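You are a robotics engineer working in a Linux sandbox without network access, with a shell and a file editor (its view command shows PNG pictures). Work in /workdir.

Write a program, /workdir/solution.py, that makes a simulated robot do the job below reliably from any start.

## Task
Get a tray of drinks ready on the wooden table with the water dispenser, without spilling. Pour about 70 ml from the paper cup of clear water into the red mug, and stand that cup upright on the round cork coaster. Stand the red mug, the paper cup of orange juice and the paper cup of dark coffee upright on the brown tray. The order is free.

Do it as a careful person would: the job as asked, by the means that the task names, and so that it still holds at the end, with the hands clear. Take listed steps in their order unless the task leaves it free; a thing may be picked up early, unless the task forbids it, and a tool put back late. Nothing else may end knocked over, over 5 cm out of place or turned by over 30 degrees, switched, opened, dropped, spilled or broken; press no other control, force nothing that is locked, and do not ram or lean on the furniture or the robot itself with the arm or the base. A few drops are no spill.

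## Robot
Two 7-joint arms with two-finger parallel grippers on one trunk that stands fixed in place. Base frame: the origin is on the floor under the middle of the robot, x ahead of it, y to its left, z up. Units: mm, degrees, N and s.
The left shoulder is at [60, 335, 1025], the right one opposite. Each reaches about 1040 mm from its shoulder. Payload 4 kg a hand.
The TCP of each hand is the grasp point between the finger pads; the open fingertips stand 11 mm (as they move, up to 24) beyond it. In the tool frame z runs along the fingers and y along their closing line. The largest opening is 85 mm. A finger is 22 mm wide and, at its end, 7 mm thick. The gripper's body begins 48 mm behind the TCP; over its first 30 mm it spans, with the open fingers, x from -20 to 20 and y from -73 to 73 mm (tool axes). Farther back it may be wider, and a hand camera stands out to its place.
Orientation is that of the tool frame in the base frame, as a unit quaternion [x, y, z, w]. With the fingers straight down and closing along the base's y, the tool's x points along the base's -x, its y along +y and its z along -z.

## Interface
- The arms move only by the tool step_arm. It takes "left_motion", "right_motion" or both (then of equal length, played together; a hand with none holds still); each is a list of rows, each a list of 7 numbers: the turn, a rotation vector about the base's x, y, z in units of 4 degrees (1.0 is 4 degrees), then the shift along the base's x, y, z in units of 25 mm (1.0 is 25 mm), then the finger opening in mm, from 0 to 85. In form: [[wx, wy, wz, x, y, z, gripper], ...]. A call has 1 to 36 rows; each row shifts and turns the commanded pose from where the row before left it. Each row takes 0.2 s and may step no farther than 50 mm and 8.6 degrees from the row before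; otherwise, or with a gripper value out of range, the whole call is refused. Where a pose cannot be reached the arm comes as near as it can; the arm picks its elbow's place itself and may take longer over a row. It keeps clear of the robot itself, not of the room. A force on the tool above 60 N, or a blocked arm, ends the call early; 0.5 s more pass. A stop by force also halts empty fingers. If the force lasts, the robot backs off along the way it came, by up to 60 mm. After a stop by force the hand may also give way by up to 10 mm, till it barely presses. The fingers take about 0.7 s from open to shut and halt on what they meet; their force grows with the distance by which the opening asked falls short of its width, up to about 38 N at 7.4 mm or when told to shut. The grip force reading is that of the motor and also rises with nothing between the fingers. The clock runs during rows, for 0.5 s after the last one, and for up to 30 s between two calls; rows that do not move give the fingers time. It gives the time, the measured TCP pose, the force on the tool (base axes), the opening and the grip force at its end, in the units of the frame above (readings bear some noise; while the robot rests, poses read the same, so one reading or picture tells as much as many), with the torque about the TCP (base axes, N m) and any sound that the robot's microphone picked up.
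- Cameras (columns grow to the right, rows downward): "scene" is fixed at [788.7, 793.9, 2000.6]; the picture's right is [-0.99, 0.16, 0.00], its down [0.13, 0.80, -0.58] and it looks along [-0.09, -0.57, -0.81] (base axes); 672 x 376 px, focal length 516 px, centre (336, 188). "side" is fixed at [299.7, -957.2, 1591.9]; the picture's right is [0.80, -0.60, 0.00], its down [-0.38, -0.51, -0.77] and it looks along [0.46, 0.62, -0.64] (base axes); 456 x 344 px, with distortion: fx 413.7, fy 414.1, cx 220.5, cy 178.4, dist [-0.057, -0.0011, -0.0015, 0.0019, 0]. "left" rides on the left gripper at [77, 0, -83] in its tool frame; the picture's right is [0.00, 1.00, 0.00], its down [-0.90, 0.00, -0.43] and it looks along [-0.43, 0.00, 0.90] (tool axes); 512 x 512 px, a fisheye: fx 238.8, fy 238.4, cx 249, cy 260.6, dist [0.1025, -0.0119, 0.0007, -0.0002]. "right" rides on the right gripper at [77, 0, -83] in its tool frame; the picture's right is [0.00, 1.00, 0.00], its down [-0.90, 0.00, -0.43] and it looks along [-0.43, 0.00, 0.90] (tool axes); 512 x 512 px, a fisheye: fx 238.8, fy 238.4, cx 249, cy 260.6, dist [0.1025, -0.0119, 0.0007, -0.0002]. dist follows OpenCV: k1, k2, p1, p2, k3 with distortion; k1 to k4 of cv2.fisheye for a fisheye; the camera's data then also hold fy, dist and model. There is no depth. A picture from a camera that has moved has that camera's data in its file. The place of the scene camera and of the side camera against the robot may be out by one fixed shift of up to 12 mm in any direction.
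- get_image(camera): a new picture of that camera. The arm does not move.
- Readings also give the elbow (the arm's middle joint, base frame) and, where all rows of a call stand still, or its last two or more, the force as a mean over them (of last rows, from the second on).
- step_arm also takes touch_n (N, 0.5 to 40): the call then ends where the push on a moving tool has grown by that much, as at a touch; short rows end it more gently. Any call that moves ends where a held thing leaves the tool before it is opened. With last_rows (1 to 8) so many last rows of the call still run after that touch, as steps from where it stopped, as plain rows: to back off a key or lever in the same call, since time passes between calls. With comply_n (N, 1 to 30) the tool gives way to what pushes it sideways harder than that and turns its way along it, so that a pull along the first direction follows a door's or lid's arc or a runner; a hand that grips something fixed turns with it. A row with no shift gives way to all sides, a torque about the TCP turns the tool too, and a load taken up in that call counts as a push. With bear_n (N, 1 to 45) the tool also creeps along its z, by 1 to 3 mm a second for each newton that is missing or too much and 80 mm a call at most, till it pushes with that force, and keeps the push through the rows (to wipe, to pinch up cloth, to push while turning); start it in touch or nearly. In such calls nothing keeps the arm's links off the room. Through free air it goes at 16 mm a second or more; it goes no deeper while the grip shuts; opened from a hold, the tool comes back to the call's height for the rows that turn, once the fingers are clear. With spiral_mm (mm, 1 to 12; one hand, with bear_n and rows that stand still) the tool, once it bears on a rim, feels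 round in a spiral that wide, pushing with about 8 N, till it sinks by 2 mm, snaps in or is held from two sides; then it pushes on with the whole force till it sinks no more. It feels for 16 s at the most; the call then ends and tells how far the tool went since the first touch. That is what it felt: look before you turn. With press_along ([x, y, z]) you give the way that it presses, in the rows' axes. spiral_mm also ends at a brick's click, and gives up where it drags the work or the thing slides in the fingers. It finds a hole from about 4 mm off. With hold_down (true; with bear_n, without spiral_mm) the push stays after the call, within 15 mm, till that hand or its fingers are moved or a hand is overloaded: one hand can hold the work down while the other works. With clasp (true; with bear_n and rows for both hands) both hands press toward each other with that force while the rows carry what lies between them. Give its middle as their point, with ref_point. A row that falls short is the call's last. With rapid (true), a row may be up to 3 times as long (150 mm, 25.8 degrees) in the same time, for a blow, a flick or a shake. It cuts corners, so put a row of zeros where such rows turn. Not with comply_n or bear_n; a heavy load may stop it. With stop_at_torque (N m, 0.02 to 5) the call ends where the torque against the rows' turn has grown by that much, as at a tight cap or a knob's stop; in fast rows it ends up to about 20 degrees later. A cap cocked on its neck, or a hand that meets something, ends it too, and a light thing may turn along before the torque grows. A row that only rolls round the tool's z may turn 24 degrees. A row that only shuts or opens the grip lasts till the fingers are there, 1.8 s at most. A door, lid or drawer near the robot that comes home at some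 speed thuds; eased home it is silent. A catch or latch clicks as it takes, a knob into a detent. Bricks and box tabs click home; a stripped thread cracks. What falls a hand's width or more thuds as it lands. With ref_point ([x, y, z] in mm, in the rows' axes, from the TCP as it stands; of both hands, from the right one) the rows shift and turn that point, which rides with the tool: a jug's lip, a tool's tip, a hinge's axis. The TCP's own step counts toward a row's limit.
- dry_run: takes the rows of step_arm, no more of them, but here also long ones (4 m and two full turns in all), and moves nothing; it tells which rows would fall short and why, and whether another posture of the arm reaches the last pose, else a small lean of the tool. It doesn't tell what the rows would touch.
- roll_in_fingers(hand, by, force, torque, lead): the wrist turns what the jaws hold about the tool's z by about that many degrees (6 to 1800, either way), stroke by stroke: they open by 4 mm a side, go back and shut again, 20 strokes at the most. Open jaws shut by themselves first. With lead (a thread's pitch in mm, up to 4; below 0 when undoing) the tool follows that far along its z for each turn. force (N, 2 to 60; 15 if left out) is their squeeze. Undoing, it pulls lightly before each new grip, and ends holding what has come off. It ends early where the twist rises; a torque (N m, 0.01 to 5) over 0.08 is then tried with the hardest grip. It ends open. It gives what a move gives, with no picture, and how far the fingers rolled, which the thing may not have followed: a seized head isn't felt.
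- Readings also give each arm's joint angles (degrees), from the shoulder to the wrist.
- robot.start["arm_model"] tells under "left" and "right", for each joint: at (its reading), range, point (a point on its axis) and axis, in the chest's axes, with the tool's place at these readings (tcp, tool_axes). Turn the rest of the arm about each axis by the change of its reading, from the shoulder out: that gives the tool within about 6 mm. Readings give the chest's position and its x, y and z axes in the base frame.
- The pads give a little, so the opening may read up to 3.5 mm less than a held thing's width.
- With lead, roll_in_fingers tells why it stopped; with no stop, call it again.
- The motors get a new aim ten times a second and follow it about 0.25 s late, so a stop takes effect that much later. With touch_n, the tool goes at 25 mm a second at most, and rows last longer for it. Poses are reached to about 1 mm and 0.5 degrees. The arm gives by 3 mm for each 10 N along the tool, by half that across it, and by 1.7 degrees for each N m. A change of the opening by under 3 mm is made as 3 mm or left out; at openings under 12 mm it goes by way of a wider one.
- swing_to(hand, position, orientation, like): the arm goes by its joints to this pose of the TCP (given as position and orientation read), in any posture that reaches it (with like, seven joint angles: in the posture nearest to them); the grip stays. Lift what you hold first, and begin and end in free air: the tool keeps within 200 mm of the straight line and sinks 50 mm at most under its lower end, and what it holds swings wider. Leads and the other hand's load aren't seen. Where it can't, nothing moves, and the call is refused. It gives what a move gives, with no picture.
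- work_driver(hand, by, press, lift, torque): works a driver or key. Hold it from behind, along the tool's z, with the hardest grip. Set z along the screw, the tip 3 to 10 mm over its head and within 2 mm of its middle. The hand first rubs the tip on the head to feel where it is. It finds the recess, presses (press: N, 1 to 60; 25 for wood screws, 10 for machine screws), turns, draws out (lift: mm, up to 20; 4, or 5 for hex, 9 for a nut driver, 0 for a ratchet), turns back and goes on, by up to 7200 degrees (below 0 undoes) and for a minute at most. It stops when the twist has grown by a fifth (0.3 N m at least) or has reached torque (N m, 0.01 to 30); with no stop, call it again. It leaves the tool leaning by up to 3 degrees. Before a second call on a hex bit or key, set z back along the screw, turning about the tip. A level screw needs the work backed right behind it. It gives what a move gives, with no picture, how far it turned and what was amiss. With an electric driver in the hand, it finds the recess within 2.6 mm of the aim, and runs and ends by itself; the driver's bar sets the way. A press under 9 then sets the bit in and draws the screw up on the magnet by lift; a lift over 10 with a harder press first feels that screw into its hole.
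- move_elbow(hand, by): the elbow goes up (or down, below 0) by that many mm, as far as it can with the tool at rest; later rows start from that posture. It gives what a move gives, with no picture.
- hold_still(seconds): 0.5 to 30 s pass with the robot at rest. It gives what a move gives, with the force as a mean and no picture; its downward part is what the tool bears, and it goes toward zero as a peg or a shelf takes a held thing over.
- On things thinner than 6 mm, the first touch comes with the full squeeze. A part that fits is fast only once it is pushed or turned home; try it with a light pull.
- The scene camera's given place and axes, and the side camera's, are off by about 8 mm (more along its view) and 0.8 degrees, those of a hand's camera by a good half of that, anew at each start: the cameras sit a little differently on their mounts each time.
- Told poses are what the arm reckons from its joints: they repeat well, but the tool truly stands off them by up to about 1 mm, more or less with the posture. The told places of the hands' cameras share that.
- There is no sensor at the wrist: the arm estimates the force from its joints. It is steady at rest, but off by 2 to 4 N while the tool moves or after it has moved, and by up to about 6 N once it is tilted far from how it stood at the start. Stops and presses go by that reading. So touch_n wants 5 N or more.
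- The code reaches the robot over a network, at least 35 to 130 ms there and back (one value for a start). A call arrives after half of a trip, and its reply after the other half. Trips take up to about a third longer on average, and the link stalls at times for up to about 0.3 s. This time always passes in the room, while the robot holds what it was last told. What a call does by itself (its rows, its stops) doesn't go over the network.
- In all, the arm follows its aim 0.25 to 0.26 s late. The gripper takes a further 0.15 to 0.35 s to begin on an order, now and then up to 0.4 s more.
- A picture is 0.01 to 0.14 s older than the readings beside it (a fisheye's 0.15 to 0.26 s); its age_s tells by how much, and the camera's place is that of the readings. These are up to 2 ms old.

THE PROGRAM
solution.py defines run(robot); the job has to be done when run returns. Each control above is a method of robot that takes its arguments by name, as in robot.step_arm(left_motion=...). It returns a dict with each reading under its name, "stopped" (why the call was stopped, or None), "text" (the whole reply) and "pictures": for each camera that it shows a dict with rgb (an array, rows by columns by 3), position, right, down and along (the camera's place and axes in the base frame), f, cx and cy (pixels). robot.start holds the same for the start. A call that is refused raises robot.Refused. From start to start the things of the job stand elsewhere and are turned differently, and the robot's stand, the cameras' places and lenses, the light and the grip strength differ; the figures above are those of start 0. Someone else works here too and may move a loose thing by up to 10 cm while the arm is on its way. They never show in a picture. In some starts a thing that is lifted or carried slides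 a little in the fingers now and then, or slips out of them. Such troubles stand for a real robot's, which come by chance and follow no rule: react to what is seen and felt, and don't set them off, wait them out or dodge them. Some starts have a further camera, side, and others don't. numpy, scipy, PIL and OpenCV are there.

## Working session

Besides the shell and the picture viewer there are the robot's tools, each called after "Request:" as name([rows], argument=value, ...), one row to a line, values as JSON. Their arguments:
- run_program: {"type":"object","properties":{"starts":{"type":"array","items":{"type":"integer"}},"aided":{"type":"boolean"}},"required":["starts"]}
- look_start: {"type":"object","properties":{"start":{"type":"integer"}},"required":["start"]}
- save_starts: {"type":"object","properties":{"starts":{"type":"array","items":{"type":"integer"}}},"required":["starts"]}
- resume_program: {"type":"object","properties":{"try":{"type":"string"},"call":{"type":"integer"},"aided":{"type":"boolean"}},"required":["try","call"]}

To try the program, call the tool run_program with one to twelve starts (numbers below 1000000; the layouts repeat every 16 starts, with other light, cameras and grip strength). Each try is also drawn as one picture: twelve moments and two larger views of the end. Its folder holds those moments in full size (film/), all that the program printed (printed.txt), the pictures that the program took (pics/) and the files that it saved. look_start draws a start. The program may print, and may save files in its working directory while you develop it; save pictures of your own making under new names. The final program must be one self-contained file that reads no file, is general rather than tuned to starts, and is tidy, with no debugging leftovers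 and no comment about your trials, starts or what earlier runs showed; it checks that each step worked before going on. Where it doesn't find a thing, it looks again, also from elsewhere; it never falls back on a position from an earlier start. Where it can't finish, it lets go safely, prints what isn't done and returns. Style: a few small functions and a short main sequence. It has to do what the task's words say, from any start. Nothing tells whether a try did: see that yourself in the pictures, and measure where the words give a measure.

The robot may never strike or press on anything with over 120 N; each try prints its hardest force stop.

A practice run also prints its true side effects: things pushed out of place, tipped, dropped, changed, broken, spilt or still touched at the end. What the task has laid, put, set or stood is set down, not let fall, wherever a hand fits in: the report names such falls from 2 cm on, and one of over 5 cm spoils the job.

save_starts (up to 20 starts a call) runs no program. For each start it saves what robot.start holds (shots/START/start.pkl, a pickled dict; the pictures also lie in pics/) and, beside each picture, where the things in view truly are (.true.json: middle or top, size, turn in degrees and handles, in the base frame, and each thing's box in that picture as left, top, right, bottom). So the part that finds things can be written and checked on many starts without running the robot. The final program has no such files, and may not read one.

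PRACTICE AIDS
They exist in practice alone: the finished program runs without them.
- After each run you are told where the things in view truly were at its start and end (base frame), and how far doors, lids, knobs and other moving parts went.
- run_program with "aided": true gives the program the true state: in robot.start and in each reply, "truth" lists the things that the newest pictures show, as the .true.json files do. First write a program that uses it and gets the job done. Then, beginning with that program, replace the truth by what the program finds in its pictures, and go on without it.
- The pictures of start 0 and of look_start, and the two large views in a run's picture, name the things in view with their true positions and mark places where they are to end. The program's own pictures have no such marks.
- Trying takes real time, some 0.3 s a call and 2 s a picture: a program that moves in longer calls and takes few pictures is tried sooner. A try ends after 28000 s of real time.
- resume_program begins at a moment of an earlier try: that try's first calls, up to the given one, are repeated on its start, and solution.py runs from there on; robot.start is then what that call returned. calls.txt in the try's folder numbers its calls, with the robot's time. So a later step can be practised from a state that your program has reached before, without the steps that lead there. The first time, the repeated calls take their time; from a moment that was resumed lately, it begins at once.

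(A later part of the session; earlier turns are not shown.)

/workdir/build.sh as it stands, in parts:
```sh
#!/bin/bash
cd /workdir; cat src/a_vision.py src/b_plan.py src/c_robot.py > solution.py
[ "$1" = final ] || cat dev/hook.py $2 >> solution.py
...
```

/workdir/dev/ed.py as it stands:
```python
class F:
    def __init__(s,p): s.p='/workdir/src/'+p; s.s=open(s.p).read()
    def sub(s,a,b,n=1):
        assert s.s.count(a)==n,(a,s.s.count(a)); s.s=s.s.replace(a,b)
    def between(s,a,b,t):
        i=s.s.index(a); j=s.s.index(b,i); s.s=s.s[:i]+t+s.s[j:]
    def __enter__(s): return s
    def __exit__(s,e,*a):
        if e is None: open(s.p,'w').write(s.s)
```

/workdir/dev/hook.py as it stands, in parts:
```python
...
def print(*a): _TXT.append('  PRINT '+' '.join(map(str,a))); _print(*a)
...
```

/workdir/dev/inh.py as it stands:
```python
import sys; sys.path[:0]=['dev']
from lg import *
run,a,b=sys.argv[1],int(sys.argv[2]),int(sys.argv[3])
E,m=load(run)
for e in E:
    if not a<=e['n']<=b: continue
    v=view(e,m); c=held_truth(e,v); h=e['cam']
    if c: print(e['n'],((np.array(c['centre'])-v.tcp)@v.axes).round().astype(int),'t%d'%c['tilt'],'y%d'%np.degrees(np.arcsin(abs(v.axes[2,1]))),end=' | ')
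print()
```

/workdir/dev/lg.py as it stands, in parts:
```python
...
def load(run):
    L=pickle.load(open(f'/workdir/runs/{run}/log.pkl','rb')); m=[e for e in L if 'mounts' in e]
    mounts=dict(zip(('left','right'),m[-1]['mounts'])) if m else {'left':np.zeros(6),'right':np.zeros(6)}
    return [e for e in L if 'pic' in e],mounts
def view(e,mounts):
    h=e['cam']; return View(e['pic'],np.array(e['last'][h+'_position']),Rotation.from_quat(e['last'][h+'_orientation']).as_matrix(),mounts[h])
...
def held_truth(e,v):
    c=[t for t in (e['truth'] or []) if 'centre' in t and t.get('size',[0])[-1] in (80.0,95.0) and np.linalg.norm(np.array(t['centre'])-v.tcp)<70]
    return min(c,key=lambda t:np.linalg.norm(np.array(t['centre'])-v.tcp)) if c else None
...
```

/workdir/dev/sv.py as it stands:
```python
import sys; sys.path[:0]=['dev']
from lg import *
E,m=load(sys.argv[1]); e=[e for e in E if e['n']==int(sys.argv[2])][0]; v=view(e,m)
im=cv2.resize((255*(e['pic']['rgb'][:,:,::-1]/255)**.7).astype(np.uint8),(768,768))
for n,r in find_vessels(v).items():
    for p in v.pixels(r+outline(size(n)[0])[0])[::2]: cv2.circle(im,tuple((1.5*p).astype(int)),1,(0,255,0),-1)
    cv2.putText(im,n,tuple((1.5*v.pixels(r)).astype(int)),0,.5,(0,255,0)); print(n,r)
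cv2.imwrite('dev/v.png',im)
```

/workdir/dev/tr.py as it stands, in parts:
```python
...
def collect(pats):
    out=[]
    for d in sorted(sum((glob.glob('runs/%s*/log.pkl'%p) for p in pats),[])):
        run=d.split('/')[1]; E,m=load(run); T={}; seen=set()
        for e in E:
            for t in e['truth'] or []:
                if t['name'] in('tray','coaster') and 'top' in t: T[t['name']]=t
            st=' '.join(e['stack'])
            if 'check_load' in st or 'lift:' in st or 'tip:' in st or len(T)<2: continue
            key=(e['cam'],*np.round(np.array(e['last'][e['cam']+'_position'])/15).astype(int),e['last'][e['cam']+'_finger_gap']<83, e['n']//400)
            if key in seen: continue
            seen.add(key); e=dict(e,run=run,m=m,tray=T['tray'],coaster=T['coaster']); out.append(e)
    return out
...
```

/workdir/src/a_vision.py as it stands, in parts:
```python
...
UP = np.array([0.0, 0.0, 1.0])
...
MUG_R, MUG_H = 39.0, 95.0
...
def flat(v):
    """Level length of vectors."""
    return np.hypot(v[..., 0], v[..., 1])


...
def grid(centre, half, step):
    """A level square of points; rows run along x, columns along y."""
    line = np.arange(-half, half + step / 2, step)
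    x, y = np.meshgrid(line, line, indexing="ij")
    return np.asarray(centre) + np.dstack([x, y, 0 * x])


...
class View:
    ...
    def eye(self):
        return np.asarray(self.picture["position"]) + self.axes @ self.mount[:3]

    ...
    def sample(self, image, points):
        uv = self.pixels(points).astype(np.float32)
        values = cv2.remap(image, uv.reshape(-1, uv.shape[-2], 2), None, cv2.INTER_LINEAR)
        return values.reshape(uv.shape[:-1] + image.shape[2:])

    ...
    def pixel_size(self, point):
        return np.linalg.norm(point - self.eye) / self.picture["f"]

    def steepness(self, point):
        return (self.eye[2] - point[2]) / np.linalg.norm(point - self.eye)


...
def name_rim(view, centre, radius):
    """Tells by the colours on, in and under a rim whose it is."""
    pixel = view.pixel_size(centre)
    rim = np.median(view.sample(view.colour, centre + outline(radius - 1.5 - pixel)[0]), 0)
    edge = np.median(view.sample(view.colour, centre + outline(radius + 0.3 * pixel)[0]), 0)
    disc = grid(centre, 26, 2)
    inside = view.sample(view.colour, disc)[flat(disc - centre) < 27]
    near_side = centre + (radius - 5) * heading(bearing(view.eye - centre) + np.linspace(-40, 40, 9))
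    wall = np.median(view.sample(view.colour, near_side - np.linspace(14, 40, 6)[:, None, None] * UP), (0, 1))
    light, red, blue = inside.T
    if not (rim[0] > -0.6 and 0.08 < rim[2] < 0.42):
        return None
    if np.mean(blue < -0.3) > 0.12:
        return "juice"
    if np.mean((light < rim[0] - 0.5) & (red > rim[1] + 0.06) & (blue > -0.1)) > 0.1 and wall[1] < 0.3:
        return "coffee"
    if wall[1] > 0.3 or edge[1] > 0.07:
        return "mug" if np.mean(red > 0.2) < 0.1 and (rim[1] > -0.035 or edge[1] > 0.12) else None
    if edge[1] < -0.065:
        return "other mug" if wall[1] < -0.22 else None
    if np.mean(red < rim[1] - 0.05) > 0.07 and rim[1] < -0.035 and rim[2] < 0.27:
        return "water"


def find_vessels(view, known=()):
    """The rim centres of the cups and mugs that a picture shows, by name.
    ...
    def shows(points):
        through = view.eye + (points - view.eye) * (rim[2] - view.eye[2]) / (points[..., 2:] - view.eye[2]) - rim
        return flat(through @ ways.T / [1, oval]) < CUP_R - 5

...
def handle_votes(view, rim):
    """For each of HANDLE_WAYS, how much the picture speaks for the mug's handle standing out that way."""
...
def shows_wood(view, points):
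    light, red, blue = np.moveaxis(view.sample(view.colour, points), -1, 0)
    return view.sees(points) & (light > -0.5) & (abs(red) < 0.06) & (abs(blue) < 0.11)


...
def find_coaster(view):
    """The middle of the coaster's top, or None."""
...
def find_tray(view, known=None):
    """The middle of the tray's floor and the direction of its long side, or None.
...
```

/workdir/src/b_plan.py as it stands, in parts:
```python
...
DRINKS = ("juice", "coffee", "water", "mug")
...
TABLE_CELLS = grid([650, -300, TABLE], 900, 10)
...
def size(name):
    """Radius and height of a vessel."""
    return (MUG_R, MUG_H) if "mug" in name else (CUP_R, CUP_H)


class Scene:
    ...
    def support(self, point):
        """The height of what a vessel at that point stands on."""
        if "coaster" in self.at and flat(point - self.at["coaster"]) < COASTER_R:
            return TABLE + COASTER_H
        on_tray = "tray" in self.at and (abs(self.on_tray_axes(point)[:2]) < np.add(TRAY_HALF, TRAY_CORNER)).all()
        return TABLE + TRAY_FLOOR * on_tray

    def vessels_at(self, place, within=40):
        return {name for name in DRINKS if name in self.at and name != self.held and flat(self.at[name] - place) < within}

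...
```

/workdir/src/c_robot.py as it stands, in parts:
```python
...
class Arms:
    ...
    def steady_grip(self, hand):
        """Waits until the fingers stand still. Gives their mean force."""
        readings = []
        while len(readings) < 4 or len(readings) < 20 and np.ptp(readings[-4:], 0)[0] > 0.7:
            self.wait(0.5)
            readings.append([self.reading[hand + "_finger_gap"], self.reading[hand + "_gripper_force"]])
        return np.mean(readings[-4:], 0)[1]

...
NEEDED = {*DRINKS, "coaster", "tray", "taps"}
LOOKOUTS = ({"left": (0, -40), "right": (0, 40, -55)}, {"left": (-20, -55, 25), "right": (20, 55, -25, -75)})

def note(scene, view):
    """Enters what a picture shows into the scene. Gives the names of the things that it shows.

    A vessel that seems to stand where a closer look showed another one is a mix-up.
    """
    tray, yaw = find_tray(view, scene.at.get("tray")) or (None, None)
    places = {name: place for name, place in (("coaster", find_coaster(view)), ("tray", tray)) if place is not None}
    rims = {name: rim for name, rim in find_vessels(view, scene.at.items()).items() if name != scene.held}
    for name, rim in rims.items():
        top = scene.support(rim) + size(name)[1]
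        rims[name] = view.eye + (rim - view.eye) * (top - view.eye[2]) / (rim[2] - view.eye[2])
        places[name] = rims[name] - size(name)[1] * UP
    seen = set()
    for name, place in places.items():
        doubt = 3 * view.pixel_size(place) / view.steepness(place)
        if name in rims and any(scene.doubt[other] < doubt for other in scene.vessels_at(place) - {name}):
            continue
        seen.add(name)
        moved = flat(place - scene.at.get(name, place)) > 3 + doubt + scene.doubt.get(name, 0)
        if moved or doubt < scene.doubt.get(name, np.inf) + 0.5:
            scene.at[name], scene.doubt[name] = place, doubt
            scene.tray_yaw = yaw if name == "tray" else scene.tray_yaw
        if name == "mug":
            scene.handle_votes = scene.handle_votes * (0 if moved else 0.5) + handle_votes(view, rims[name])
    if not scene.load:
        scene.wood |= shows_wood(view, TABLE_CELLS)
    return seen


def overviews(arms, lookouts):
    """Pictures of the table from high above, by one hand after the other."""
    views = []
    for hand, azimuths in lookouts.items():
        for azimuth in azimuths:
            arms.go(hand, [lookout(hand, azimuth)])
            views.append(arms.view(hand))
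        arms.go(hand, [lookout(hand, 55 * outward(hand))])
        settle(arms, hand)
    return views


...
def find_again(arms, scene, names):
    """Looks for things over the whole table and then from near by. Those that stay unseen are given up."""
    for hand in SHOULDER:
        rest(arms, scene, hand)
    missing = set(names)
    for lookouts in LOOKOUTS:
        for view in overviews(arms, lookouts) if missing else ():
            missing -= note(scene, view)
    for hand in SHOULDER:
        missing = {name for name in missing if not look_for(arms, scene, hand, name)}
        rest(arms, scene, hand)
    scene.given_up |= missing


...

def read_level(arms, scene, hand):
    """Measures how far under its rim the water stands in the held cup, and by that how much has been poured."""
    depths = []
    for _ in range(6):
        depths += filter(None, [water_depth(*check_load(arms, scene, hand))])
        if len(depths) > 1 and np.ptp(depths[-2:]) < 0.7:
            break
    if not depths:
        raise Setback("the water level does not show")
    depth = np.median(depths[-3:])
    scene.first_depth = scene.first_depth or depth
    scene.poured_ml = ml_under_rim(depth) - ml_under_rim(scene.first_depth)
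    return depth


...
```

View /workdir/dev/v.png

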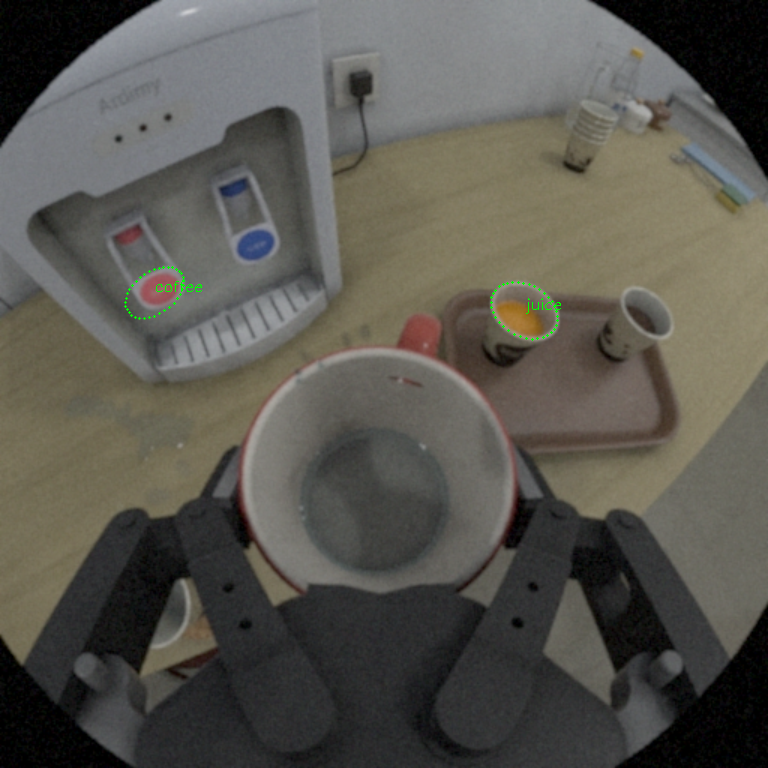

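```bash
cd /workdir; python3 - <<'E'
import pickle,numpy as np
R=pickle.load(open('dev/feat.pkl','rb')); np.set_printoptions(precision=2,suppress=True)
o=[]
for r in R:
    l,red,b=r['inside'].T; d=(l<r['rim'][0]-.5)&(red>r['rim'][1]+.06)&(b>-.1)
    if r['true']=='coffee' and d.mean()>.1: o.append([np.median(red[d]),np.median(b[d]),np.median(l[d])])
print(np.percentile(o,[0,3,50,97,100],axis=0))
import sys; sys.path[:0]=['dev']
from lg import *
np.set_printoptions(precision=2)
E,m=load('018_start6'); v=view([e for e in E if e['n']==907][0],m); c=np.array([954.3,-111.2,830]); disc=grid(c,26,2); I=v.sample(v.colour,disc)[flat(disc-c)<27]; print(np.percentile(I,[10,50,90],axis=0))
E
```

```text
[[ 0.03  0.07 -1.42]
 [ 0.06  0.08 -1.32]
 [ 0.14  0.15 -1.05]
 [ 0.25  0.25 -0.79]
 [ 0.29  0.26 -0.75]]
[[-0.38 -0.05  0.32]
 [-0.26  0.58  0.38]
 [ 0.07  0.73  0.4 ]]
```

```bash
cd /workdir; python3 - <<'E'
import sys; sys.path[:0]=['dev']
from ed import F
with F('a_vision.py') as f:
    f.sub('(red > rim[1] + 0.06) & (blue > -0.1))','(rim[1] + 0.06 < red) & (red < 0.4) & (blue > -0.1))')
with F('c_robot.py') as f:
    f.between('def note(','def overviews','''def sightings(scene, view):
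    """Where the things stand that a picture shows, by name, and the tray's direction."""
    tray, yaw = find_tray(view, scene.at.get("tray")) or (None, None)
    places = {name: place for name, place in (("coaster", find_coaster(view)), ("tray", tray)) if place is not None}
    for name, rim in find_vessels(view, scene.at.items()).items():
        top = scene.support(rim) + size(name)[1]
        places[name] = view.eye + (rim - view.eye) * (top - view.eye[2]) / (rim[2] - view.eye[2]) - size(name)[1] * UP
    places.pop(scene.held, None)
    return places, yaw


def note(scene, view, anywhere=()):
    """Enters what a picture shows into the scene. Gives the names of the things that it shows.

    Left out as mix-ups are a vessel where a closer look showed another one, and a thing far from where it was,
    unless it may be anywhere.
    """
    (places, yaw), seen = sightings(scene, view), set()
    for name, place in places.items():
        doubt, shift = 3 * view.pixel_size(place) / view.steepness(place), flat(place - scene.at.get(name, place))
        taken = name in DRINKS and any(scene.doubt[other] < doubt for other in scene.vessels_at(place) - {name})
        if taken or shift > 160 and name not in anywhere:
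            continue
        seen.add(name)
        moved = shift > 3 + doubt + scene.doubt.get(name, 0)
        if moved or doubt < scene.doubt.get(name, np.inf) + 0.5:
            scene.at[name], scene.doubt[name] = place, doubt
            scene.tray_yaw = yaw if name == "tray" else scene.tray_yaw
        if name == "mug":
            scene.handle_votes = scene.handle_votes * (0 if moved else 0.5) + handle_votes(view, place + MUG_H * UP)
    if not scene.load:
        scene.wood |= shows_wood(view, TABLE_CELLS)
    return seen


''')
    f.sub('''            note(scene, view)
        if NEEDED''','''            note(scene, view, NEEDED)
        if NEEDED''')
    f.sub('''    for lookouts in LOOKOUTS:
        for view in overviews(arms, lookouts) if missing else ():
            missing -= note(scene, view)
''','''    for again, lookouts in enumerate(LOOKOUTS):
        for view in overviews(arms, lookouts) if missing else ():
            missing -= note(scene, view, missing if again else ())
''')
E
./build.sh dev
```

```text
1302 solution.py
```

Request:
run_program(starts=[9,10,11,13,14,15], aided=true)

```text
start 9: the program ran to its end; ended at 691 s after 450 calls; force stops 0; side effects: cup tipped; spilled 43 ml or g; cup was dropped, not set down; something was spilt; picture: runs/026_start9/film.png
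truly, at the start (base frame, mm): paper cup middle [805.0, 66.0, 790.0], turned 95.0 degrees; mug middle [601.0, -61.0, 797.0], turned 62.0 degrees; coaster top [648.0, 143.0, 756.0], turned 37.0 degrees; tray top [678.0, -522.0, 754.0], turned -57.0 degrees; paper cup middle [673.0, 320.0, 790.0], turned 64.0 degrees; paper cup middle [859.0, 162.0, 790.0], turned 3.0 degrees; coaster middle [648.0, 143.0, 753.0], turned 37.0 degrees
truly, at the end (base frame, mm): paper cup middle [696.0, -345.0, 779.0], turned -88.0 degrees; mug middle [662.0, -530.0, 801.0], turned 38.0 degrees; coaster top [648.0, 143.0, 756.0], turned 37.0 degrees; tray top [678.0, -522.0, 754.0], turned -57.0 degrees; paper cup middle [747.0, -572.0, 794.0], turned -8.0 degrees; paper cup middle [665.0, -438.0, 794.0], turned 4.0 degrees
truly, parts that move: dispenser power switch turns from -12 (shut) to 12 (open) degrees: -12 at the start, -12 to -12 on the way, -12 at the end; cold tap lever turns from 0 (shut) to 13 (open) degrees: -0 at the start, -0 to -0 on the way, -0 at the end; dispenser heat switch turns from -12 (shut) to 12 (open) degrees: -12 at the start, -12 to -12 on the way, -12 at the end; hot tap lever turns from 0 (shut) to 13 (open) degrees: -0 at the start, -0 to -0 on the way, -0 at the end
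Setback: the water has left the fingers
Poured 65 ml of 70 ml.
Not done: the water does not stand ready on the coaster.

start 10: the program ran to its end; ended at 482 s after 315 calls; force stops 0; side effects: none; picture: runs/026_start10/film.png
truly, at the start (base frame, mm): paper cup middle [783.0, 83.0, 790.0], turned -59.0 degrees; mug middle [732.0, -224.0, 797.0], turned -86.0 degrees; coaster top [653.0, -16.0, 756.0], turned 162.0 degrees; tray top [817.0, -563.0, 754.0], turned -20.0 degrees; paper cup middle [663.0, 290.0, 790.0], turned 136.0 degrees; paper cup middle [947.0, 182.0, 790.0], turned 122.0 degrees
truly, at the end (base frame, mm): paper cup middle [652.0, -15.0, 796.0], turned -69.0 degrees; mug middle [748.0, -517.0, 801.0], turned -106.0 degrees; coaster top [653.0, -16.0, 756.0], turned 162.0 degrees; tray top [817.0, -563.0, 754.0], turned -20.0 degrees; paper cup middle [906.0, -558.0, 794.0], turned 76.0 degrees; paper cup middle [804.0, -598.0, 794.0], turned 53.0 degrees
truly, parts that move: hot tap lever turns from 0 (shut) to 13 (open) degrees: -0 at the start, -0 to -0 on the way, -0 at the end; cold tap lever turns from 0 (shut) to 13 (open) degrees: -0 at the start, -0 to -0 on the way, -0 at the end; dispenser power switch turns from -12 (shut) to 12 (open) degrees: -12 at the start, -12 to -12 on the way, -12 at the end; dispenser heat switch turns from -12 (shut) to 12 (open) degrees: -12 at the start, -12 to -12 on the way, -12 at the end
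Poured 67 ml of 70 ml.

start 11: the program ran to its end; ended at 440 s after 275 calls; force stops 0; side effects: none; picture: runs/026_start11/film.png
truly, at the start (base frame, mm): paper cup middle [791.0, 142.0, 790.0], turned -131.0 degrees; mug middle [780.0, 2.0, 797.0], turned -90.0 degrees; coaster top [658.0, 47.0, 756.0], turned -143.0 degrees; tray top [690.0, -329.0, 754.0], turned -84.0 degrees; paper cup middle [741.0, 384.0, 790.0], turned 112.0 degrees; paper cup middle [929.0, 201.0, 790.0], turned 39.0 degrees; coaster middle [658.0, 47.0, 753.0], turned -143.0 degrees
truly, at the end (base frame, mm): paper cup middle [659.0, 45.0, 796.0], turned -150.0 degrees; mug middle [639.0, -339.0, 801.0], turned -161.0 degrees; coaster top [658.0, 47.0, 756.0], turned -143.0 degrees; tray top [690.0, -329.0, 754.0], turned -84.0 degrees; paper cup middle [739.0, -408.0, 794.0], turned 46.0 degrees; paper cup middle [719.0, -248.0, 794.0], turned 10.0 degrees
truly, parts that move: hot tap lever turns from 0 (shut) to 13 (open) degrees: -0 at the start, -0 to -0 on the way, -0 at the end; cold tap lever turns from 0 (shut) to 13 (open) degrees: -0 at the start, -0 to -0 on the way, -0 at the end; dispenser power switch turns from -12 (shut) to 12 (open) degrees: -12 at the start, -12 to -12 on the way, -12 at the end; dispenser heat switch turns from -12 (shut) to 12 (open) degrees: -12 at the start, -12 to -12 on the way, -12 at the end
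Poured 76 ml of 70 ml.

start 13: the program ran to its end; ended at 462 s after 313 calls; force stops 0; side effects: none; picture: runs/026_start13/film.png
truly, at the start (base frame, mm): paper cup middle [879.0, 20.0, 790.0], turned 8.0 degrees; mug middle [659.0, -54.0, 797.0], turned -39.0 degrees; coaster top [692.0, 130.0, 756.0], turned 28.0 degrees; tray top [679.0, -521.0, 754.0], turned -12.0 degrees; paper cup middle [847.0, 157.0, 790.0], turned 158.0 degrees; paper cup middle [955.0, 201.0, 790.0], turned -125.0 degrees; coaster middle [692.0, 130.0, 753.0], turned 28.0 degrees
truly, at the end (base frame, mm): paper cup middle [692.0, 130.0, 796.0], turned 8.0 degrees; mug middle [603.0, -553.0, 801.0], turned -48.0 degrees; coaster top [692.0, 130.0, 756.0], turned 28.0 degrees; tray top [679.0, -521.0, 754.0], turned -12.0 degrees; paper cup middle [752.0, -575.0, 794.0], turned 88.0 degrees; paper cup middle [686.0, -488.0, 794.0], turned -174.0 degrees
truly, parts that move: dispenser power switch turns from -12 (shut) to 12 (open) degrees: -12 at the start, -12 to -12 on the way, -12 at the end; cold tap lever turns from 0 (shut) to 13 (open) degrees: -0 at the start, -0 to -0 on the way, -0 at the end; dispenser heat switch turns from -12 (shut) to 12 (open) degrees: -12 at the start, -12 to -12 on the way, -12 at the end; hot tap lever turns from 0 (shut) to 13 (open) degrees: -0 at the start, -0 to -0 on the way, -0 at the end
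Poured 74 ml of 70 ml.

start 14: the program ran to its end; ended at 619 s after 437 calls; force stops 0; side effects: none; picture: runs/026_start14/film.png
truly, at the start (base frame, mm): paper cup middle [776.0, 57.0, 790.0], turned 43.0 degrees; mug middle [597.0, 1.0, 797.0], turned -116.0 degrees; coaster top [623.0, 199.0, 756.0], turned 137.0 degrees; tray top [664.0, -535.0, 754.0], turned -141.0 degrees; paper cup middle [813.0, 365.0, 790.0], turned 64.0 degrees; paper cup middle [944.0, 193.0, 790.0], turned 98.0 degrees
truly, at the end (base frame, mm): paper cup middle [623.0, 197.0, 796.0], turned 64.0 degrees; mug middle [629.0, -506.0, 801.0], turned 166.0 degrees; coaster top [624.0, 198.0, 756.0], turned 137.0 degrees; tray top [664.0, -535.0, 754.0], turned -141.0 degrees; paper cup middle [615.0, -617.0, 794.0], turned -18.0 degrees; paper cup middle [746.0, -513.0, 794.0], turned 46.0 degrees
truly, parts that move: hot tap lever turns from 0 (shut) to 13 (open) degrees: -0 at the start, -0 to -0 on the way, -0 at the end; cold tap lever turns from 0 (shut) to 13 (open) degrees: -0 at the start, -0 to -0 on the way, -0 at the end; dispenser power switch turns from -12 (shut) to 12 (open) degrees: -12 at the start, -12 to -12 on the way, -12 at the end; dispenser heat switch turns from -12 (shut) to 12 (open) degrees: -12 at the start, -12 to -12 on the way, -12 at the end
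Setback: the cup has slid in the fingers
Poured 65 ml of 70 ml.

start 15: the program ran to its end; ended at 497 s after 315 calls; force stops 0; side effects: none; picture: runs/026_start15/film.png
truly, at the start (base frame, mm): paper cup middle [524.0, -423.0, 790.0], turned -12.0 degrees; mug middle [466.0, -592.0, 797.0], turned -86.0 degrees; coaster top [362.0, -288.0, 756.0], turned 125.0 degrees; tray top [389.0, -973.0, 754.0], turned -107.0 degrees; paper cup middle [712.0, -146.0, 790.0], turned 180.0 degrees; paper cup middle [700.0, -367.0, 790.0], turned 96.0 degrees; hot tap lever middle [593.0, -635.0, 913.0], turned to -0.0 degrees (shut 0.0, open 13.0); coaster middle [362.0, -288.0, 753.0], turned 125.0 degrees; cold tap lever middle [593.0, -729.0, 913.0], turned to -0.0 degrees (shut 0.0, open 13.0); drip grille middle [597.0, -682.0, 776.0], turned -90.0 degrees
truly, at the end (base frame, mm): paper cup middle [362.0, -289.0, 796.0], turned -21.0 degrees; mug middle [441.0, -922.0, 801.0], turned -110.0 degrees; coaster top [362.0, -288.0, 756.0], turned 125.0 degrees; tray top [389.0, -973.0, 754.0], turned -107.0 degrees; paper cup middle [397.0, -1062.0, 794.0], turned 101.0 degrees; paper cup middle [353.0, -967.0, 794.0], turned 36.0 degrees; serving tray middle [389.0, -973.0, 761.0], turned -107.0 degrees; cold tap lever middle [593.0, -729.0, 913.0], turned to -0.0 degrees (shut 0.0, open 13.0); dispenser power switch middle [677.0, -825.0, 990.0], turned to -12.0 degrees (shut -12.0, open 12.0); hot tap lever middle [593.0, -635.0, 913.0], turned to -0.0 degrees (shut 0.0, open 13.0)
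truly, parts that move: hot tap lever turns from 0 (shut) to 13 (open) degrees: -0 at the start, -0 to -0 on the way, -0 at the end; cold tap lever turns from 0 (shut) to 13 (open) degrees: -0 at the start, -0 to -0 on the way, -0 at the end; dispenser power switch turns from -12 (shut) to 12 (open) degrees: -12 at the start, -12 to -12 on the way, -12 at the end; dispenser heat switch turns from -12 (shut) to 12 (open) degrees: -12 at the start, -12 to -12 on the way, -12 at the end
Poured 70 ml of 70 ml.
```

```bash
cd /workdir; python3 dev/cl.py 026_start9 | cut -c1-500 | head -3; python3 dev/cl.py 026_start9 30 112 | cut -c1-5000; python3 dev/inh.py 026_start9 30 112 | cut -c1-120; python3 dev/cl.py 026_start14 | cut -c1-500 | head -4
```

```text
24 JOB right water p40 az30 [649.7 143.9 756. ] c0 | 52 LEVEL 28.5 poured 0.0 | 65 TIP True [-20. -65. 32.4 58.4] | 69 LEVEL 47.0 poured 49.4 | 76 TIP True [-20. -65. 38. 59.5] | 80 LEVEL 50.8 poured 58.6 | 87 TIP True [-20. -65. 38. 58.2] | 91 LEVEL 50.6 poured 58.2 | 98 TIP True [-20. -65. 38. 62.] | 102 LEVEL 53.6 poured 65.3 | 108 heard: thud / stop 10 (right) LEFT | 122 PRINT Setback: the water has left the fingers | 
275 JOB right juice p40 az50 [ 753.5 -571.3 754. ] c0 | 301 stop 16 (right) LEFT | 
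note coffee[860.4 159.9 750. ] water[805.7 63.4 750. ] handle 60 | 32 t74.2 approach[793,57,790] g85.2/0.2 | inhand water [13.5 -0.9 39.4] 0.99 | 35 t76.8 grip[793,57,790] g65.2/0.1 | 36 t78.0 grip[793,57,791] g55.5/3.6 | h 55.2/2.2,55.2/2.3,55.2/2.5,55.2/2.0,55.2/2.0 | inhand water [14.1 -0.6 39.2] 0.91 | 43 t85.0 carry[793,56,805] g55.2/1.8 | h 54.8/1.4 | inhand water [17.6 -0.6 35.7] 0.92 | 46 t88.7 carry[793,57,920] g54.8/2.0 | h 54.8/1.2 | inhand water [17.4 -0.4 35.5] 0.93 | h 54.8/2.1 | inhand water [17.3 -0.4 35.6] 0.93 | depth 28.53 | h 54.8/1.6 | inhand water [17.4 -0.4 35.5] 0.93 | depth 28.47 | LEVEL 28.5 poured 0.0 | 54 t97.4 travel[562,-362,990] g54.8/1.6 | h 54.8/1.9 | note coaster[649.7 143.9 756. ] mug[593.3 -77.1 750. ] handle 60 | 58 t104.4 travel[573,-22,919] g54.8/1.5 | 59 t106.7 swing[571,-10,885] g55.2/1.9 | h 55.2/2.3 | 62 t113.8 swing[572,-13,891] g54.8/1.9 | h 55.2/2.0 | 64 t122.0 swing[572,-23,919] g54.8/1.8 | h 54.8/1.6 | TIP True [-20. -65. 32.4 58.4] | h 54.8/1.5 | inhand water [24.3 0.6 31.8] 0.96 | depth 46.97 | h 54.8/1.6 | inhand water [24.4 0.6 31.8] 0.96 | depth 47.0 | LEVEL 47.0 poured 49.4 | 70 t129.4 swing[565,-11,890] g55.2/1.7 | h 55.2/1.7 | 73 t135.5 swing[565,-16,894] g55.2/1.5 | h 55.2/1.5 | 75 t143.7 swing[566,-22,924] g54.8/1.9 | h 54.8/1.7 | TIP True [-20. -65. 38. 59.5] | h 54.8/2.1 | inhand water [27.9 0.7 27.9] 1.00 | depth 50.96 | h 54.8/1.7 | inhand water [27.9 0.7 28. ] 1.00 | depth 50.57 | LEVEL 50.8 poured 58.6 | 81 t151.4 swing[562,-12,893] g54.8/1.9 | h 54.8/2.3 | 84 t157.4 swing[563,-19,897] g55.2/2.0 | h 55.2/1.4 | 86 t165.6 swing[562,-20,927] g54.8/1.8 | h 54.8/1.0 | TIP True [-20. -65. 38. 58.2] | h 54.8/1.2 | inhand water [27.7 0.5 29. ] 0.99 | depth 50.8 | h 54.8/1.6 | inhand water [27.6 0.5 29.1] 0.99 | depth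 50.34 | LEVEL 50.6 poured 58.2 | 92 t173.2 swing[562,-12,893] g55.2/0.8 | h 54.8/0.9 | 95 t179.7 swing[562,-20,898] g55.2/1.3 | h 55.2/1.7 | 97 t188.2 swing[563,-19,926] g54.8/1.3 | h 54.8/1.5 | TIP True [-20. -65. 38. 62.] | h 54.8/1.3 | inhand water [27.5 0.5 28.4] 0.99 | depth 53.56 | h 54.8/2.0 | inhand water [27.6 0.5 28.4] 0.99 | depth 53.61 | LEVEL 53.6 poured 65.3 | 104 t197.2 travel[569,-130,990] g54.8/1.7 | h 54.8/1.4 | note coaster[649. 140.8 756. ] coffee[860.4 159.9 750. ] handle 60 | 108 t201.4 travel[637,106,938] g54.5/0.0 | heard: thud / STOP 10 (right hand) LEFT
34 [ 9 -2 12] t0 y0 | 42 [ 9 -2 12] t0 y0 | 45 [ 8 -2 15] t3 y0 | 48 [ 8 -2 16] t3 y0 | 50 [ 8 -2 16] t3 y0 | 52 [ 8 -2 

24 JOB left water p50 az-30 [622.6 198.1 756. ] c4 | 51 LEVEL 32.6 poured 0.0 | 64 TIP True [-90. -65. 36.1 62.7] | 68 LEVEL 57.6 poured 62.9 | 75 TIP True [-90. -65. 38. 60.4] | 83 LEVEL 56.3 poured 60.1 | 83 PRINT Setback: the cup has slid in the fingers | 
109 JOB left water p50 az-20 [622.6 198.1 756. ] c4 | 136 LEVEL 56.9 poured 61.3 | 149 TIP True [-70. -65. 38. 62.7] | 153 LEVEL 58.5 poured 65.1 | 
178 JOB left coffee p40 az-10 [ 650. -200. 750.] c33 | 
```

```bash
cd /workdir; cat dev/inh.py; python3 dev/inh.py 026_start9 30 112 | cut -c1-1000;  python3 dev/inh.py 026_start14 30 175 | cut -c1-1400; python3 dev/cl.py 026_start14 34 83 | cut -c1-2400; python3 dev/lg.py 026_start9 42 45 56 61 67 78 94 102 106 113
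```

```text
import sys; sys.path[:0]=['dev']
from lg import *
run,a,b=sys.argv[1],int(sys.argv[2]),int(sys.argv[3])
E,m=load(run)
for e in E:
    if not a<=e['n']<=b: continue
    v=view(e,m); c=held_truth(e,v); h=e['cam']
    if c: print(e['n'],((np.array(c['centre'])-v.tcp)@v.axes).round().astype(int),'t%d'%c['tilt'],'y%d'%np.degrees(np.arcsin(abs(v.axes[2,1]))),end=' | ')
print()
34 [ 9 -2 12] t0 y0 | 42 [ 9 -2 12] t0 y0 | 45 [ 8 -2 15] t3 y0 | 48 [ 8 -2 16] t3 y0 | 50 [ 8 -2 16] t3 y0 | 52 [ 8 -2 16] t3 y0 | 56 [ 9 -1 15] t3 y0 | 61 [ 6  0 16] t33 y28 | 67 [ 9 -1 18] t8 y0 | 69 [ 9 -1 18] t8 y0 | 72 [ 9 -1 19] t39 y33 | 78 [ 9 -1 19] t10 y0 | 80 [ 9 -1 19] t10 y0 | 83 [ 9  0 20] t40 y33 | 89 [ 9 -1 19] t9 y0 | 91 [ 9 -1 19] t9 y0 | 94 [ 9 -1 20] t41 y34 | 100 [ 9 -1 20] t9 y0 | 102 [ 9 -1 20] t9 y0 | 106 [10 -1 21] t13 y0 | 
33 [10 -1 10] t0 y0 | 41 [10  0 11] t0 y0 | 44 [10  0 11] t0 y0 | 47 [ 9  0 14] t5 y0 | 49 [10  0 14] t5 y0 | 51 [10  0 14] t5 y0 | 55 [10  0 15] t4 y0 | 60 [10  0 18] t41 y32 | 66 [10  0 17] t9 y0 | 68 [10  0 17] t9 y0 | 71 [10  0 17] t42 y34 | 77 [13  0 21] t11 y0 | 79 [13  0 21] t11 y0 | 81 [13  0 21] t11 y0 | 83 [13  0 21] t11 y0 | 87 [13  0 22] t13 y0 | 90 [12  0 21] t13 y0 | 93 [13  0 21] t13 y0 | 118 [10  0 11] t0 y0 | 126 [11 -1 11] t0 y0 | 129 [11  0 11] t1 y0 | 132 [11  0 10] t0 y0 | 134 [12 -1 11] t0 y0 | 136 [12 -1 11] t0 y0 | 140 [11  0 11] t0 y0 | 145 [11  0 11] t38 y33 | 151 [11 -1 11] t0 y0 | 153 [11 -1 11] t0 y0 | 157 [11  0 12] t0 y0 | 161 [12  0 13] t4 y0 | 164 [11  0 12] t4 y0 | 167 [12  0 12] t2 y0 | 
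34 t75.3 grip[763,63,791] g64.2/0.0 | 35 t76.4 grip[763,63,792] g55.1/2.9 | h 55.1/2.3,55.1/2.4,55.1/2.6,55.1/2.0,55.1/2.2 | inhand water [14.4 -0.5 37.1] 0.92 | 42 t83.2 carry[763,64,804] g54.7/1.4 | h 54.7/1.2 | inhand water [14.6 -0.6 37.4] 0.91 | 45 t86.8 carry[764,64,917] g54.7/1.9 | h 54.7/1.6 | inhand water [18.2 -0.8 33.8] 0.93 | h 54.7/1.7 | inhand water [18. -0.9 33.8] 0.93 | depth 32.59 | h 54.7/2.1 | inhand water [18. -0.8 33.9] 0.92 | depth 32.56 | LEVEL 32.6 poured 0.0 | 53 t94.7 travel[573,300,990] g54.7/1.4 | h 54.7/1.4 | note coffee[942.9 192.3 750. ] juice[812.5 364.2 750. ] mug[604.6 14.8 750. ] handle 244 | 57 t100.7 travel[649,53,920] g54.7/1.6 | 58 t103.0 swing[660,59,886] g55.1/1.9 | h 55.1/1.4 | 61 t110.1 swing[656,56,892] g55.1/1.7 | h 55.1/1.8 | 63 t118.4 swing[649,53,920] g55.1/1.8 | h 55.1/1.9 | TIP True [-90. -65. 36.1 62.7] | h 55.1/1.6 | inhand water [22.4 0.5 28.1] 0.95 | depth 57.5 | h 55.1/1.0 | inhand water [22.4 0.5 28.2] 0.95 | depth 57.63 | LEVEL 57.6 poured 62.9 | 69 t125.7 swing[656,61,891] g55.1/1.9 | h 55.1/1.8 | 72 t131.9 swing[650,58,895] g54.7/1.5 | h 55.1/1.0 | 74 t140.4 swing[648,58,926] g54.7/1.6 | h 54.7/1.7 | TIP True [-90. -65. 38. 60.4] | h 54.7/1.4 | inhand water [28.9 0.9 24.8] 1.00 | depth 57.13 | h 54.7/1.6 | inhand water [28.9 0.9 24.8] 1.00 | depth 54.96 | h 54.7/1.2 | inhand water [28.8 0.8 24.8] 1.00 | depth 56.38 | h 54.7/1.8 | inhand water [28.9 0.8 24.8] 1.00 | depth 56.32 | LEVEL 56.3 poured 60.1 | PRINT Setback: the cup has slid in the fingers
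```

View /workdir/dev/v.png

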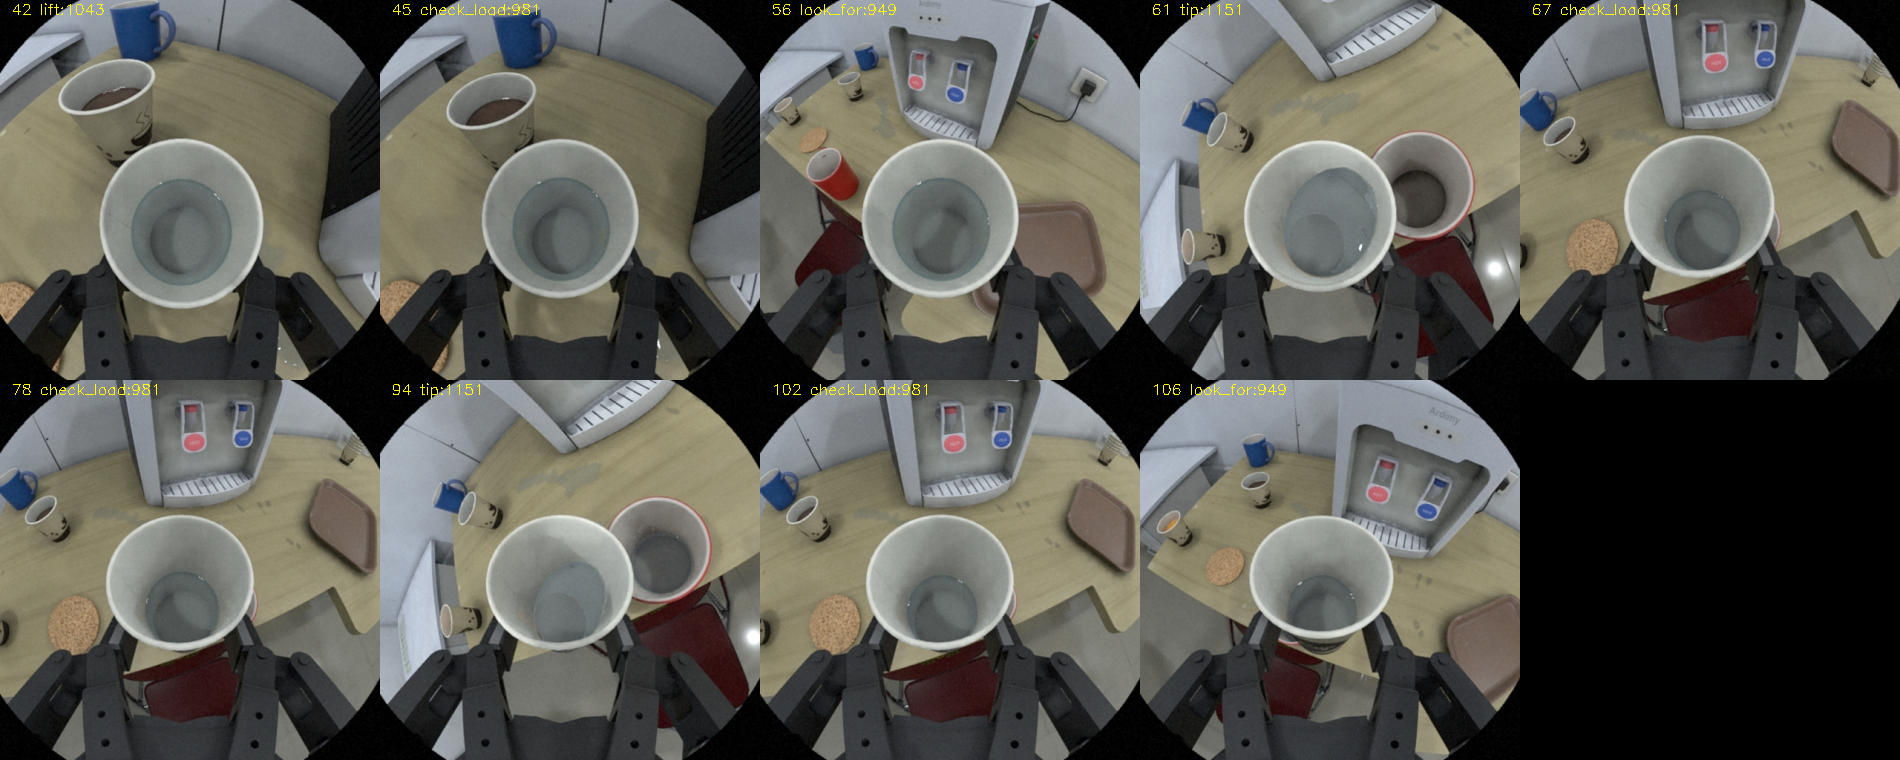

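```bash
cd /workdir; cat > dev/creep.py <<'E'
"""true in-hand creep (tool x,z, lean) at each upright picture, per carry; prints only changes"""
import sys,glob; sys.path[:0]=['dev']
from lg import *
for d in sorted(sum((glob.glob('runs/%s*/log.pkl'%p) for p in sys.argv[1:]),[])):
    run=d.split('/')[1]; E,m=load(run); segs=[]; cur=None
    for e in E:
        h=e['cam']; gap=e['last'][h+'_finger_gap']
        if gap>83: cur=None; continue
        v=view(e,m); c=held_truth(e,v)
        if not c: continue
        if cur is None: cur=[]; segs.append(cur)
        st=' '.join(e['stack']); tag='T' if abs(v.axes[2,1])>0.03 else 'L' if 'read_level' in st else 'c' if 'carry' in st else 'w' if 'lower' in st else 'v'
        cur.append((tag,(np.array(c['centre'])-v.tcp)@v.axes,c['tilt'],gap,e['last'][h+'_gripper_force'],np.degrees(np.arcsin(-v.axes[2,2]))))
    out=[]
    for s in segs:
        g=np.median([x[3] for x in s]); k='w' if g<57 else 'm' if g>70 else 'c'; t=''; last=s[0]
        for x in s[1:]:
            if x[0]=='T': t+='T'; continue
            if abs(x[1][2]-last[1][2])>1.6 or abs(x[2]-last[2])>2:
                if k!='m' or abs(x[2]-last[2])>1: t+='%s(%.0f,%.0f,%d°)'%(x[0],*(x[1]-s[0][1])[::2],x[2])
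                last=x
        out.append('%s%.0f/%.1f %s'%(k,s[0][5],np.mean([x[4] for x in s]),t) if k!='m' else 'm'+t)
    print(run[1:].replace('_start','_'),' | '.join(out[:8]))
E
python3 dev/creep.py 017 018 025 026
```

```text
17_0 c30/1.8  | w30/2.0 T | c40/2.1  | c40/1.8  | m
17_1 c40/1.9  | c40/1.7  | w50/1.9 v(-1,2,4°)TTTTT | w50/1.7  | m
17_3 w40/2.0 T | c20/2.6  | c30/1.9  | m
17_4 c40/1.7  | w40/2.1 T | c30/1.2 w(-2,-1,3°) | m
18_1 c40/2.0 v(-2,2,3°)w(-4,5,7°) | c40/2.0 w(-2,2,4°) | w50/1.3 v(-2,2,6°)v(-0,0,0°)v(-6,1,9°) | w50/1.2 v(-1,-0,4°)v(-2,0,7°)TL(-1,3,9°) | m
18_2 c50/1.1 v(-2,-1,3°)v(-4,-2,7°)w(-5,-4,3°) | c60/1.4  | w40/1.7 w(-0,0,3°) | w50/1.7 v(-1,1,5°)v(-1,0,12°)T | m
18_5 c30/1.5 v(-2,-2,4°)w(-4,-2,7°) | c30/1.6 v(-2,2,2°) | w40/1.7 v(-1,0,4°)TTL(-2,2,8°)TL(-2,2,11°)v(-1,5,15°)w(0,6,17°) | w40/2.7  | m
18_6 c30/1.5 v(-2,-1,4°) | c30/2.8 w(-1,2,2°) | c40/2.5  | w40/2.6 w(1,2,3°) | mTTT | mv(-1,-0,6°)v(0,-0,12°)v(0,0,15°)w(-0,1,1°) | mTTT | w40/2.2 v(-4,3,6°)
18_7 c40/3.0  | w40/1.2 v(-2,3,9°)v(-11,2,0°)v(-12,2,4°) | c30/2.1 v(-4,-2,6°)v(-3,2,0°)v(-5,1,3°)v(-12,1,0°) | c40/1.0 w(-3,0,3°)
18_8 c40/1.7 v(-1,-2,2°) | w40/1.8 TT | c30/1.8  | m
25_12 c20/1.7 c(1,2,3°)c(0,4,3°)w(-0,2,1°) | c20/2.8  | w40/1.7  | m | w40/1.9 TT | m | m
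25_6 c30/2.0 c(-10,-1,10°) | c30/1.9  | c20/2.1  | c60/1.8 w(0,2,1°) | mc(-7,3,2°) | w40/2.5 c(-4,3,3°)TTTL(-4,4,2°) | m
25_7 w40/1.8 TL(-1,-0,3°)T | c30/2.1  | c30/1.4  | c40/1.9  | m
25_9 w40/1.7 TL(1,2,4°)TT | c40/1.7 c(-1,-1,3°)v(-3,-2,5°)w(-6,3,8°) | c30/1.8 c(-1,2,1°)w(-5,3,4°) | m | m | m | m | m
26_10 w40/1.9 TT | c40/1.7  | c40/2.1  | c40/1.9  | m
26_11 w40/1.7 TT | c40/2.0  | c20/1.3 c(1,2,3°) | m
26_13 w40/1.9 TT | c40/1.7  | c40/2.1  | c40/1.9  | m
26_14 w50/1.5 c(-1,3,5°)TL(-1,7,9°)TL(3,10,11°) | w50/1.8 Tw(1,2,4°) | c40/2.0 w(-1,2,2°) | c40/2.0 w(-2,-1,3°) | c40/1.4 w(-3,3,4°)w(-6,8,8°) | c40/1.9 v(-3,0,4°)w(-7,2,7°) | mc(0,5,3°)
26_15 c40/1.6 v(-2,-2,3°) | c40/1.7  | w50/1.6 TL(0,3,5°)TTw(1,5,8°) | m
26_9 w40/1.7 c(-0,3,3°)TL(1,6,8°)TTTL(0,8,9°)v(1,9,13°) | c40/1.7 c(-2,0,3°)v(-5,0,7°) | c30/1.7  | mw(0,2,2°)
```

```bash
cd /workdir; cat > dev/moved.py <<'E'
"""things that jumped while not held, from the program's own notes"""
import sys,glob,re,numpy as np
for f in sorted(sum((glob.glob('runs/%s*/log.txt'%p) for p in sys.argv[1:]),[])):
    at={}; job=None; n=0; out=[]
    for l in open(f):
        m=re.match(r'(\d+) ',l); n=int(m[1]) if m else n
        m=re.search(r'JOB (\w+) (\w+)',l)
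        if m: job=m[2]
        if 'close_on' in l: at.pop(job,None)
        if '> note' in l:
            for k,v in re.findall(r'(other mug|\w+)\[([^\]]*)\]',l):
                p=np.array(v.split(),float)[:2]
                if k in at and np.linalg.norm(p-at[k])>18: out.append('%d:%s%s(job %s)'%(n,k,(p-at[k]).round().astype(int),job))
                at[k]=p
    print(f[6:-8].replace('_start','_'),*out[:4],end='; ')
E
python3 dev/moved.py 00[6-9] 01 025 026 | fold -w 220; echo; for r in 025_start7 025_start12 026_start10 026_start11 026_start13 026_start15; do python3 dev/cl.py $r | grep TIP | sed 's/.*JOB//; s/TIP True//g; s/LEVEL//g; s/poured//g; s/| [0-9]* /|/g' | cut -c1-260; done
```

```text
06_0; 07_0 51:juice[ 240 -901](job None) 83:coffee[-180   35](job None) 116:coffee[  73 -870](job None); 08_0 54:juice[ 240 -899](job None) 85:coffee[-180   36](job None) 121:coffee[  73 -870](job None) 150:mug[ -13 -144
](job None); 08_1; 08_2; 08_3; 08_4 53:juice[  61 -514](job None); 08_6; 09_0; 10_2; 11_2; 12_0; 12_4; 12_6; 13_3 117:water[-126   -1](job None); 13_4 116:water[-38 158](job None); 13_5 110:mug[-24 -19](job None) 120:coa
ster[-24  12](job None) 123:tray[ -2 -48](job None); 14_5; 15_5; 16_5; 17_0 326:mug[ 25 -88](job mug) 326:mug[-26  89](job mug); 17_1; 17_3; 17_4; 18_1; 18_2 96:coaster[267 120](job juice) 145:coaster[-334 -781](job juic
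e) 190:coaster[ 66 664](job water) 340:mug[178 618](job mug); 18_5; 18_6; 18_7 388:coaster[ 279 -778](job water) 522:coaster[-286  759](job coffee); 18_8 31:coaster[ 76 307](job juice) 140:coaster[ -80 -305](job water) 2
75:mug[ -1 120](job mug) 275:mug[  -1 -120](job mug); 19_5; 19_7 43:coaster[ 33 116](job None); 25_12 422:mug[ 14 127](job mug) 422:mug[ -17 -108](job mug) 447:mug[ 14 126](job mug) 447:mug[ -17 -111](job mug); 25_6 140:
tray[-60 -18](job coffee) 189:tray[60 18](job juice) 418:mug[-118  -26](job mug) 418:mug[118  40](job mug); 25_7 201:coaster[ 248 -799](job coffee) 209:coaster[-248  796](job coffee) 344:mug[68 92](job mug) 344:mug[-68 -
92](job mug); 25_9 194:tray[ 29 -47](job coffee) 1026:tray[-30  51](job mug); 26_10; 26_11; 26_13; 26_14; 26_15; 26_9; 
 right water p40 az30 [686. 205.9 756. ] c0 | 23.2  0.0 | [ 0. -65. 26.4 53.5] | 40.6  48.9 | [ 0. -65. 38. 59.] | 47.2  65.5 | 
 left water p40 az-30 [716. 95.7 756. ] c0 | 27.3  0.0 | [20. 65. 31.2 57.2] | 43.3  43.7 | [20. 65. 38. 64.5] | 54.2  70.2 | 
 left water p40 az-20 [652.7 -16. 756. ] c0 | 28.8  0.0 | [-70. -65. 32.7 58.6] | 46.8  48.3 | [-70. -65. 38. 65.1] | 54.7  67.3 | 
 left water p40 az-10 [657.4 46.7 756. ] c0 | 33.0  0.0 | [ 0. 65. 36.5 63.2] | 51.9  48.5 | [ 0. 65. 38. 70.9] | 63.9  75.6 | 
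 right water p40 az20 [691.3 129.9 756. ] c0 | 28.3  0.0 | [50. 65. 32.3 58.2] | 45.0  45.1 | [50. 65. 38. 65.4] | 57.1  73.9 | 
 right water p50 az-50 [ 361.7 -289.2 756. ] c37 | 29.6  0.0 | [-60. -65. 33.4 59.4] | 47.8  48.3 | [-60. -65. 38. 61.2] | 52.6  59.9 | [-60. -65. 38. 64.6] | 57.1  70.2 | 
```

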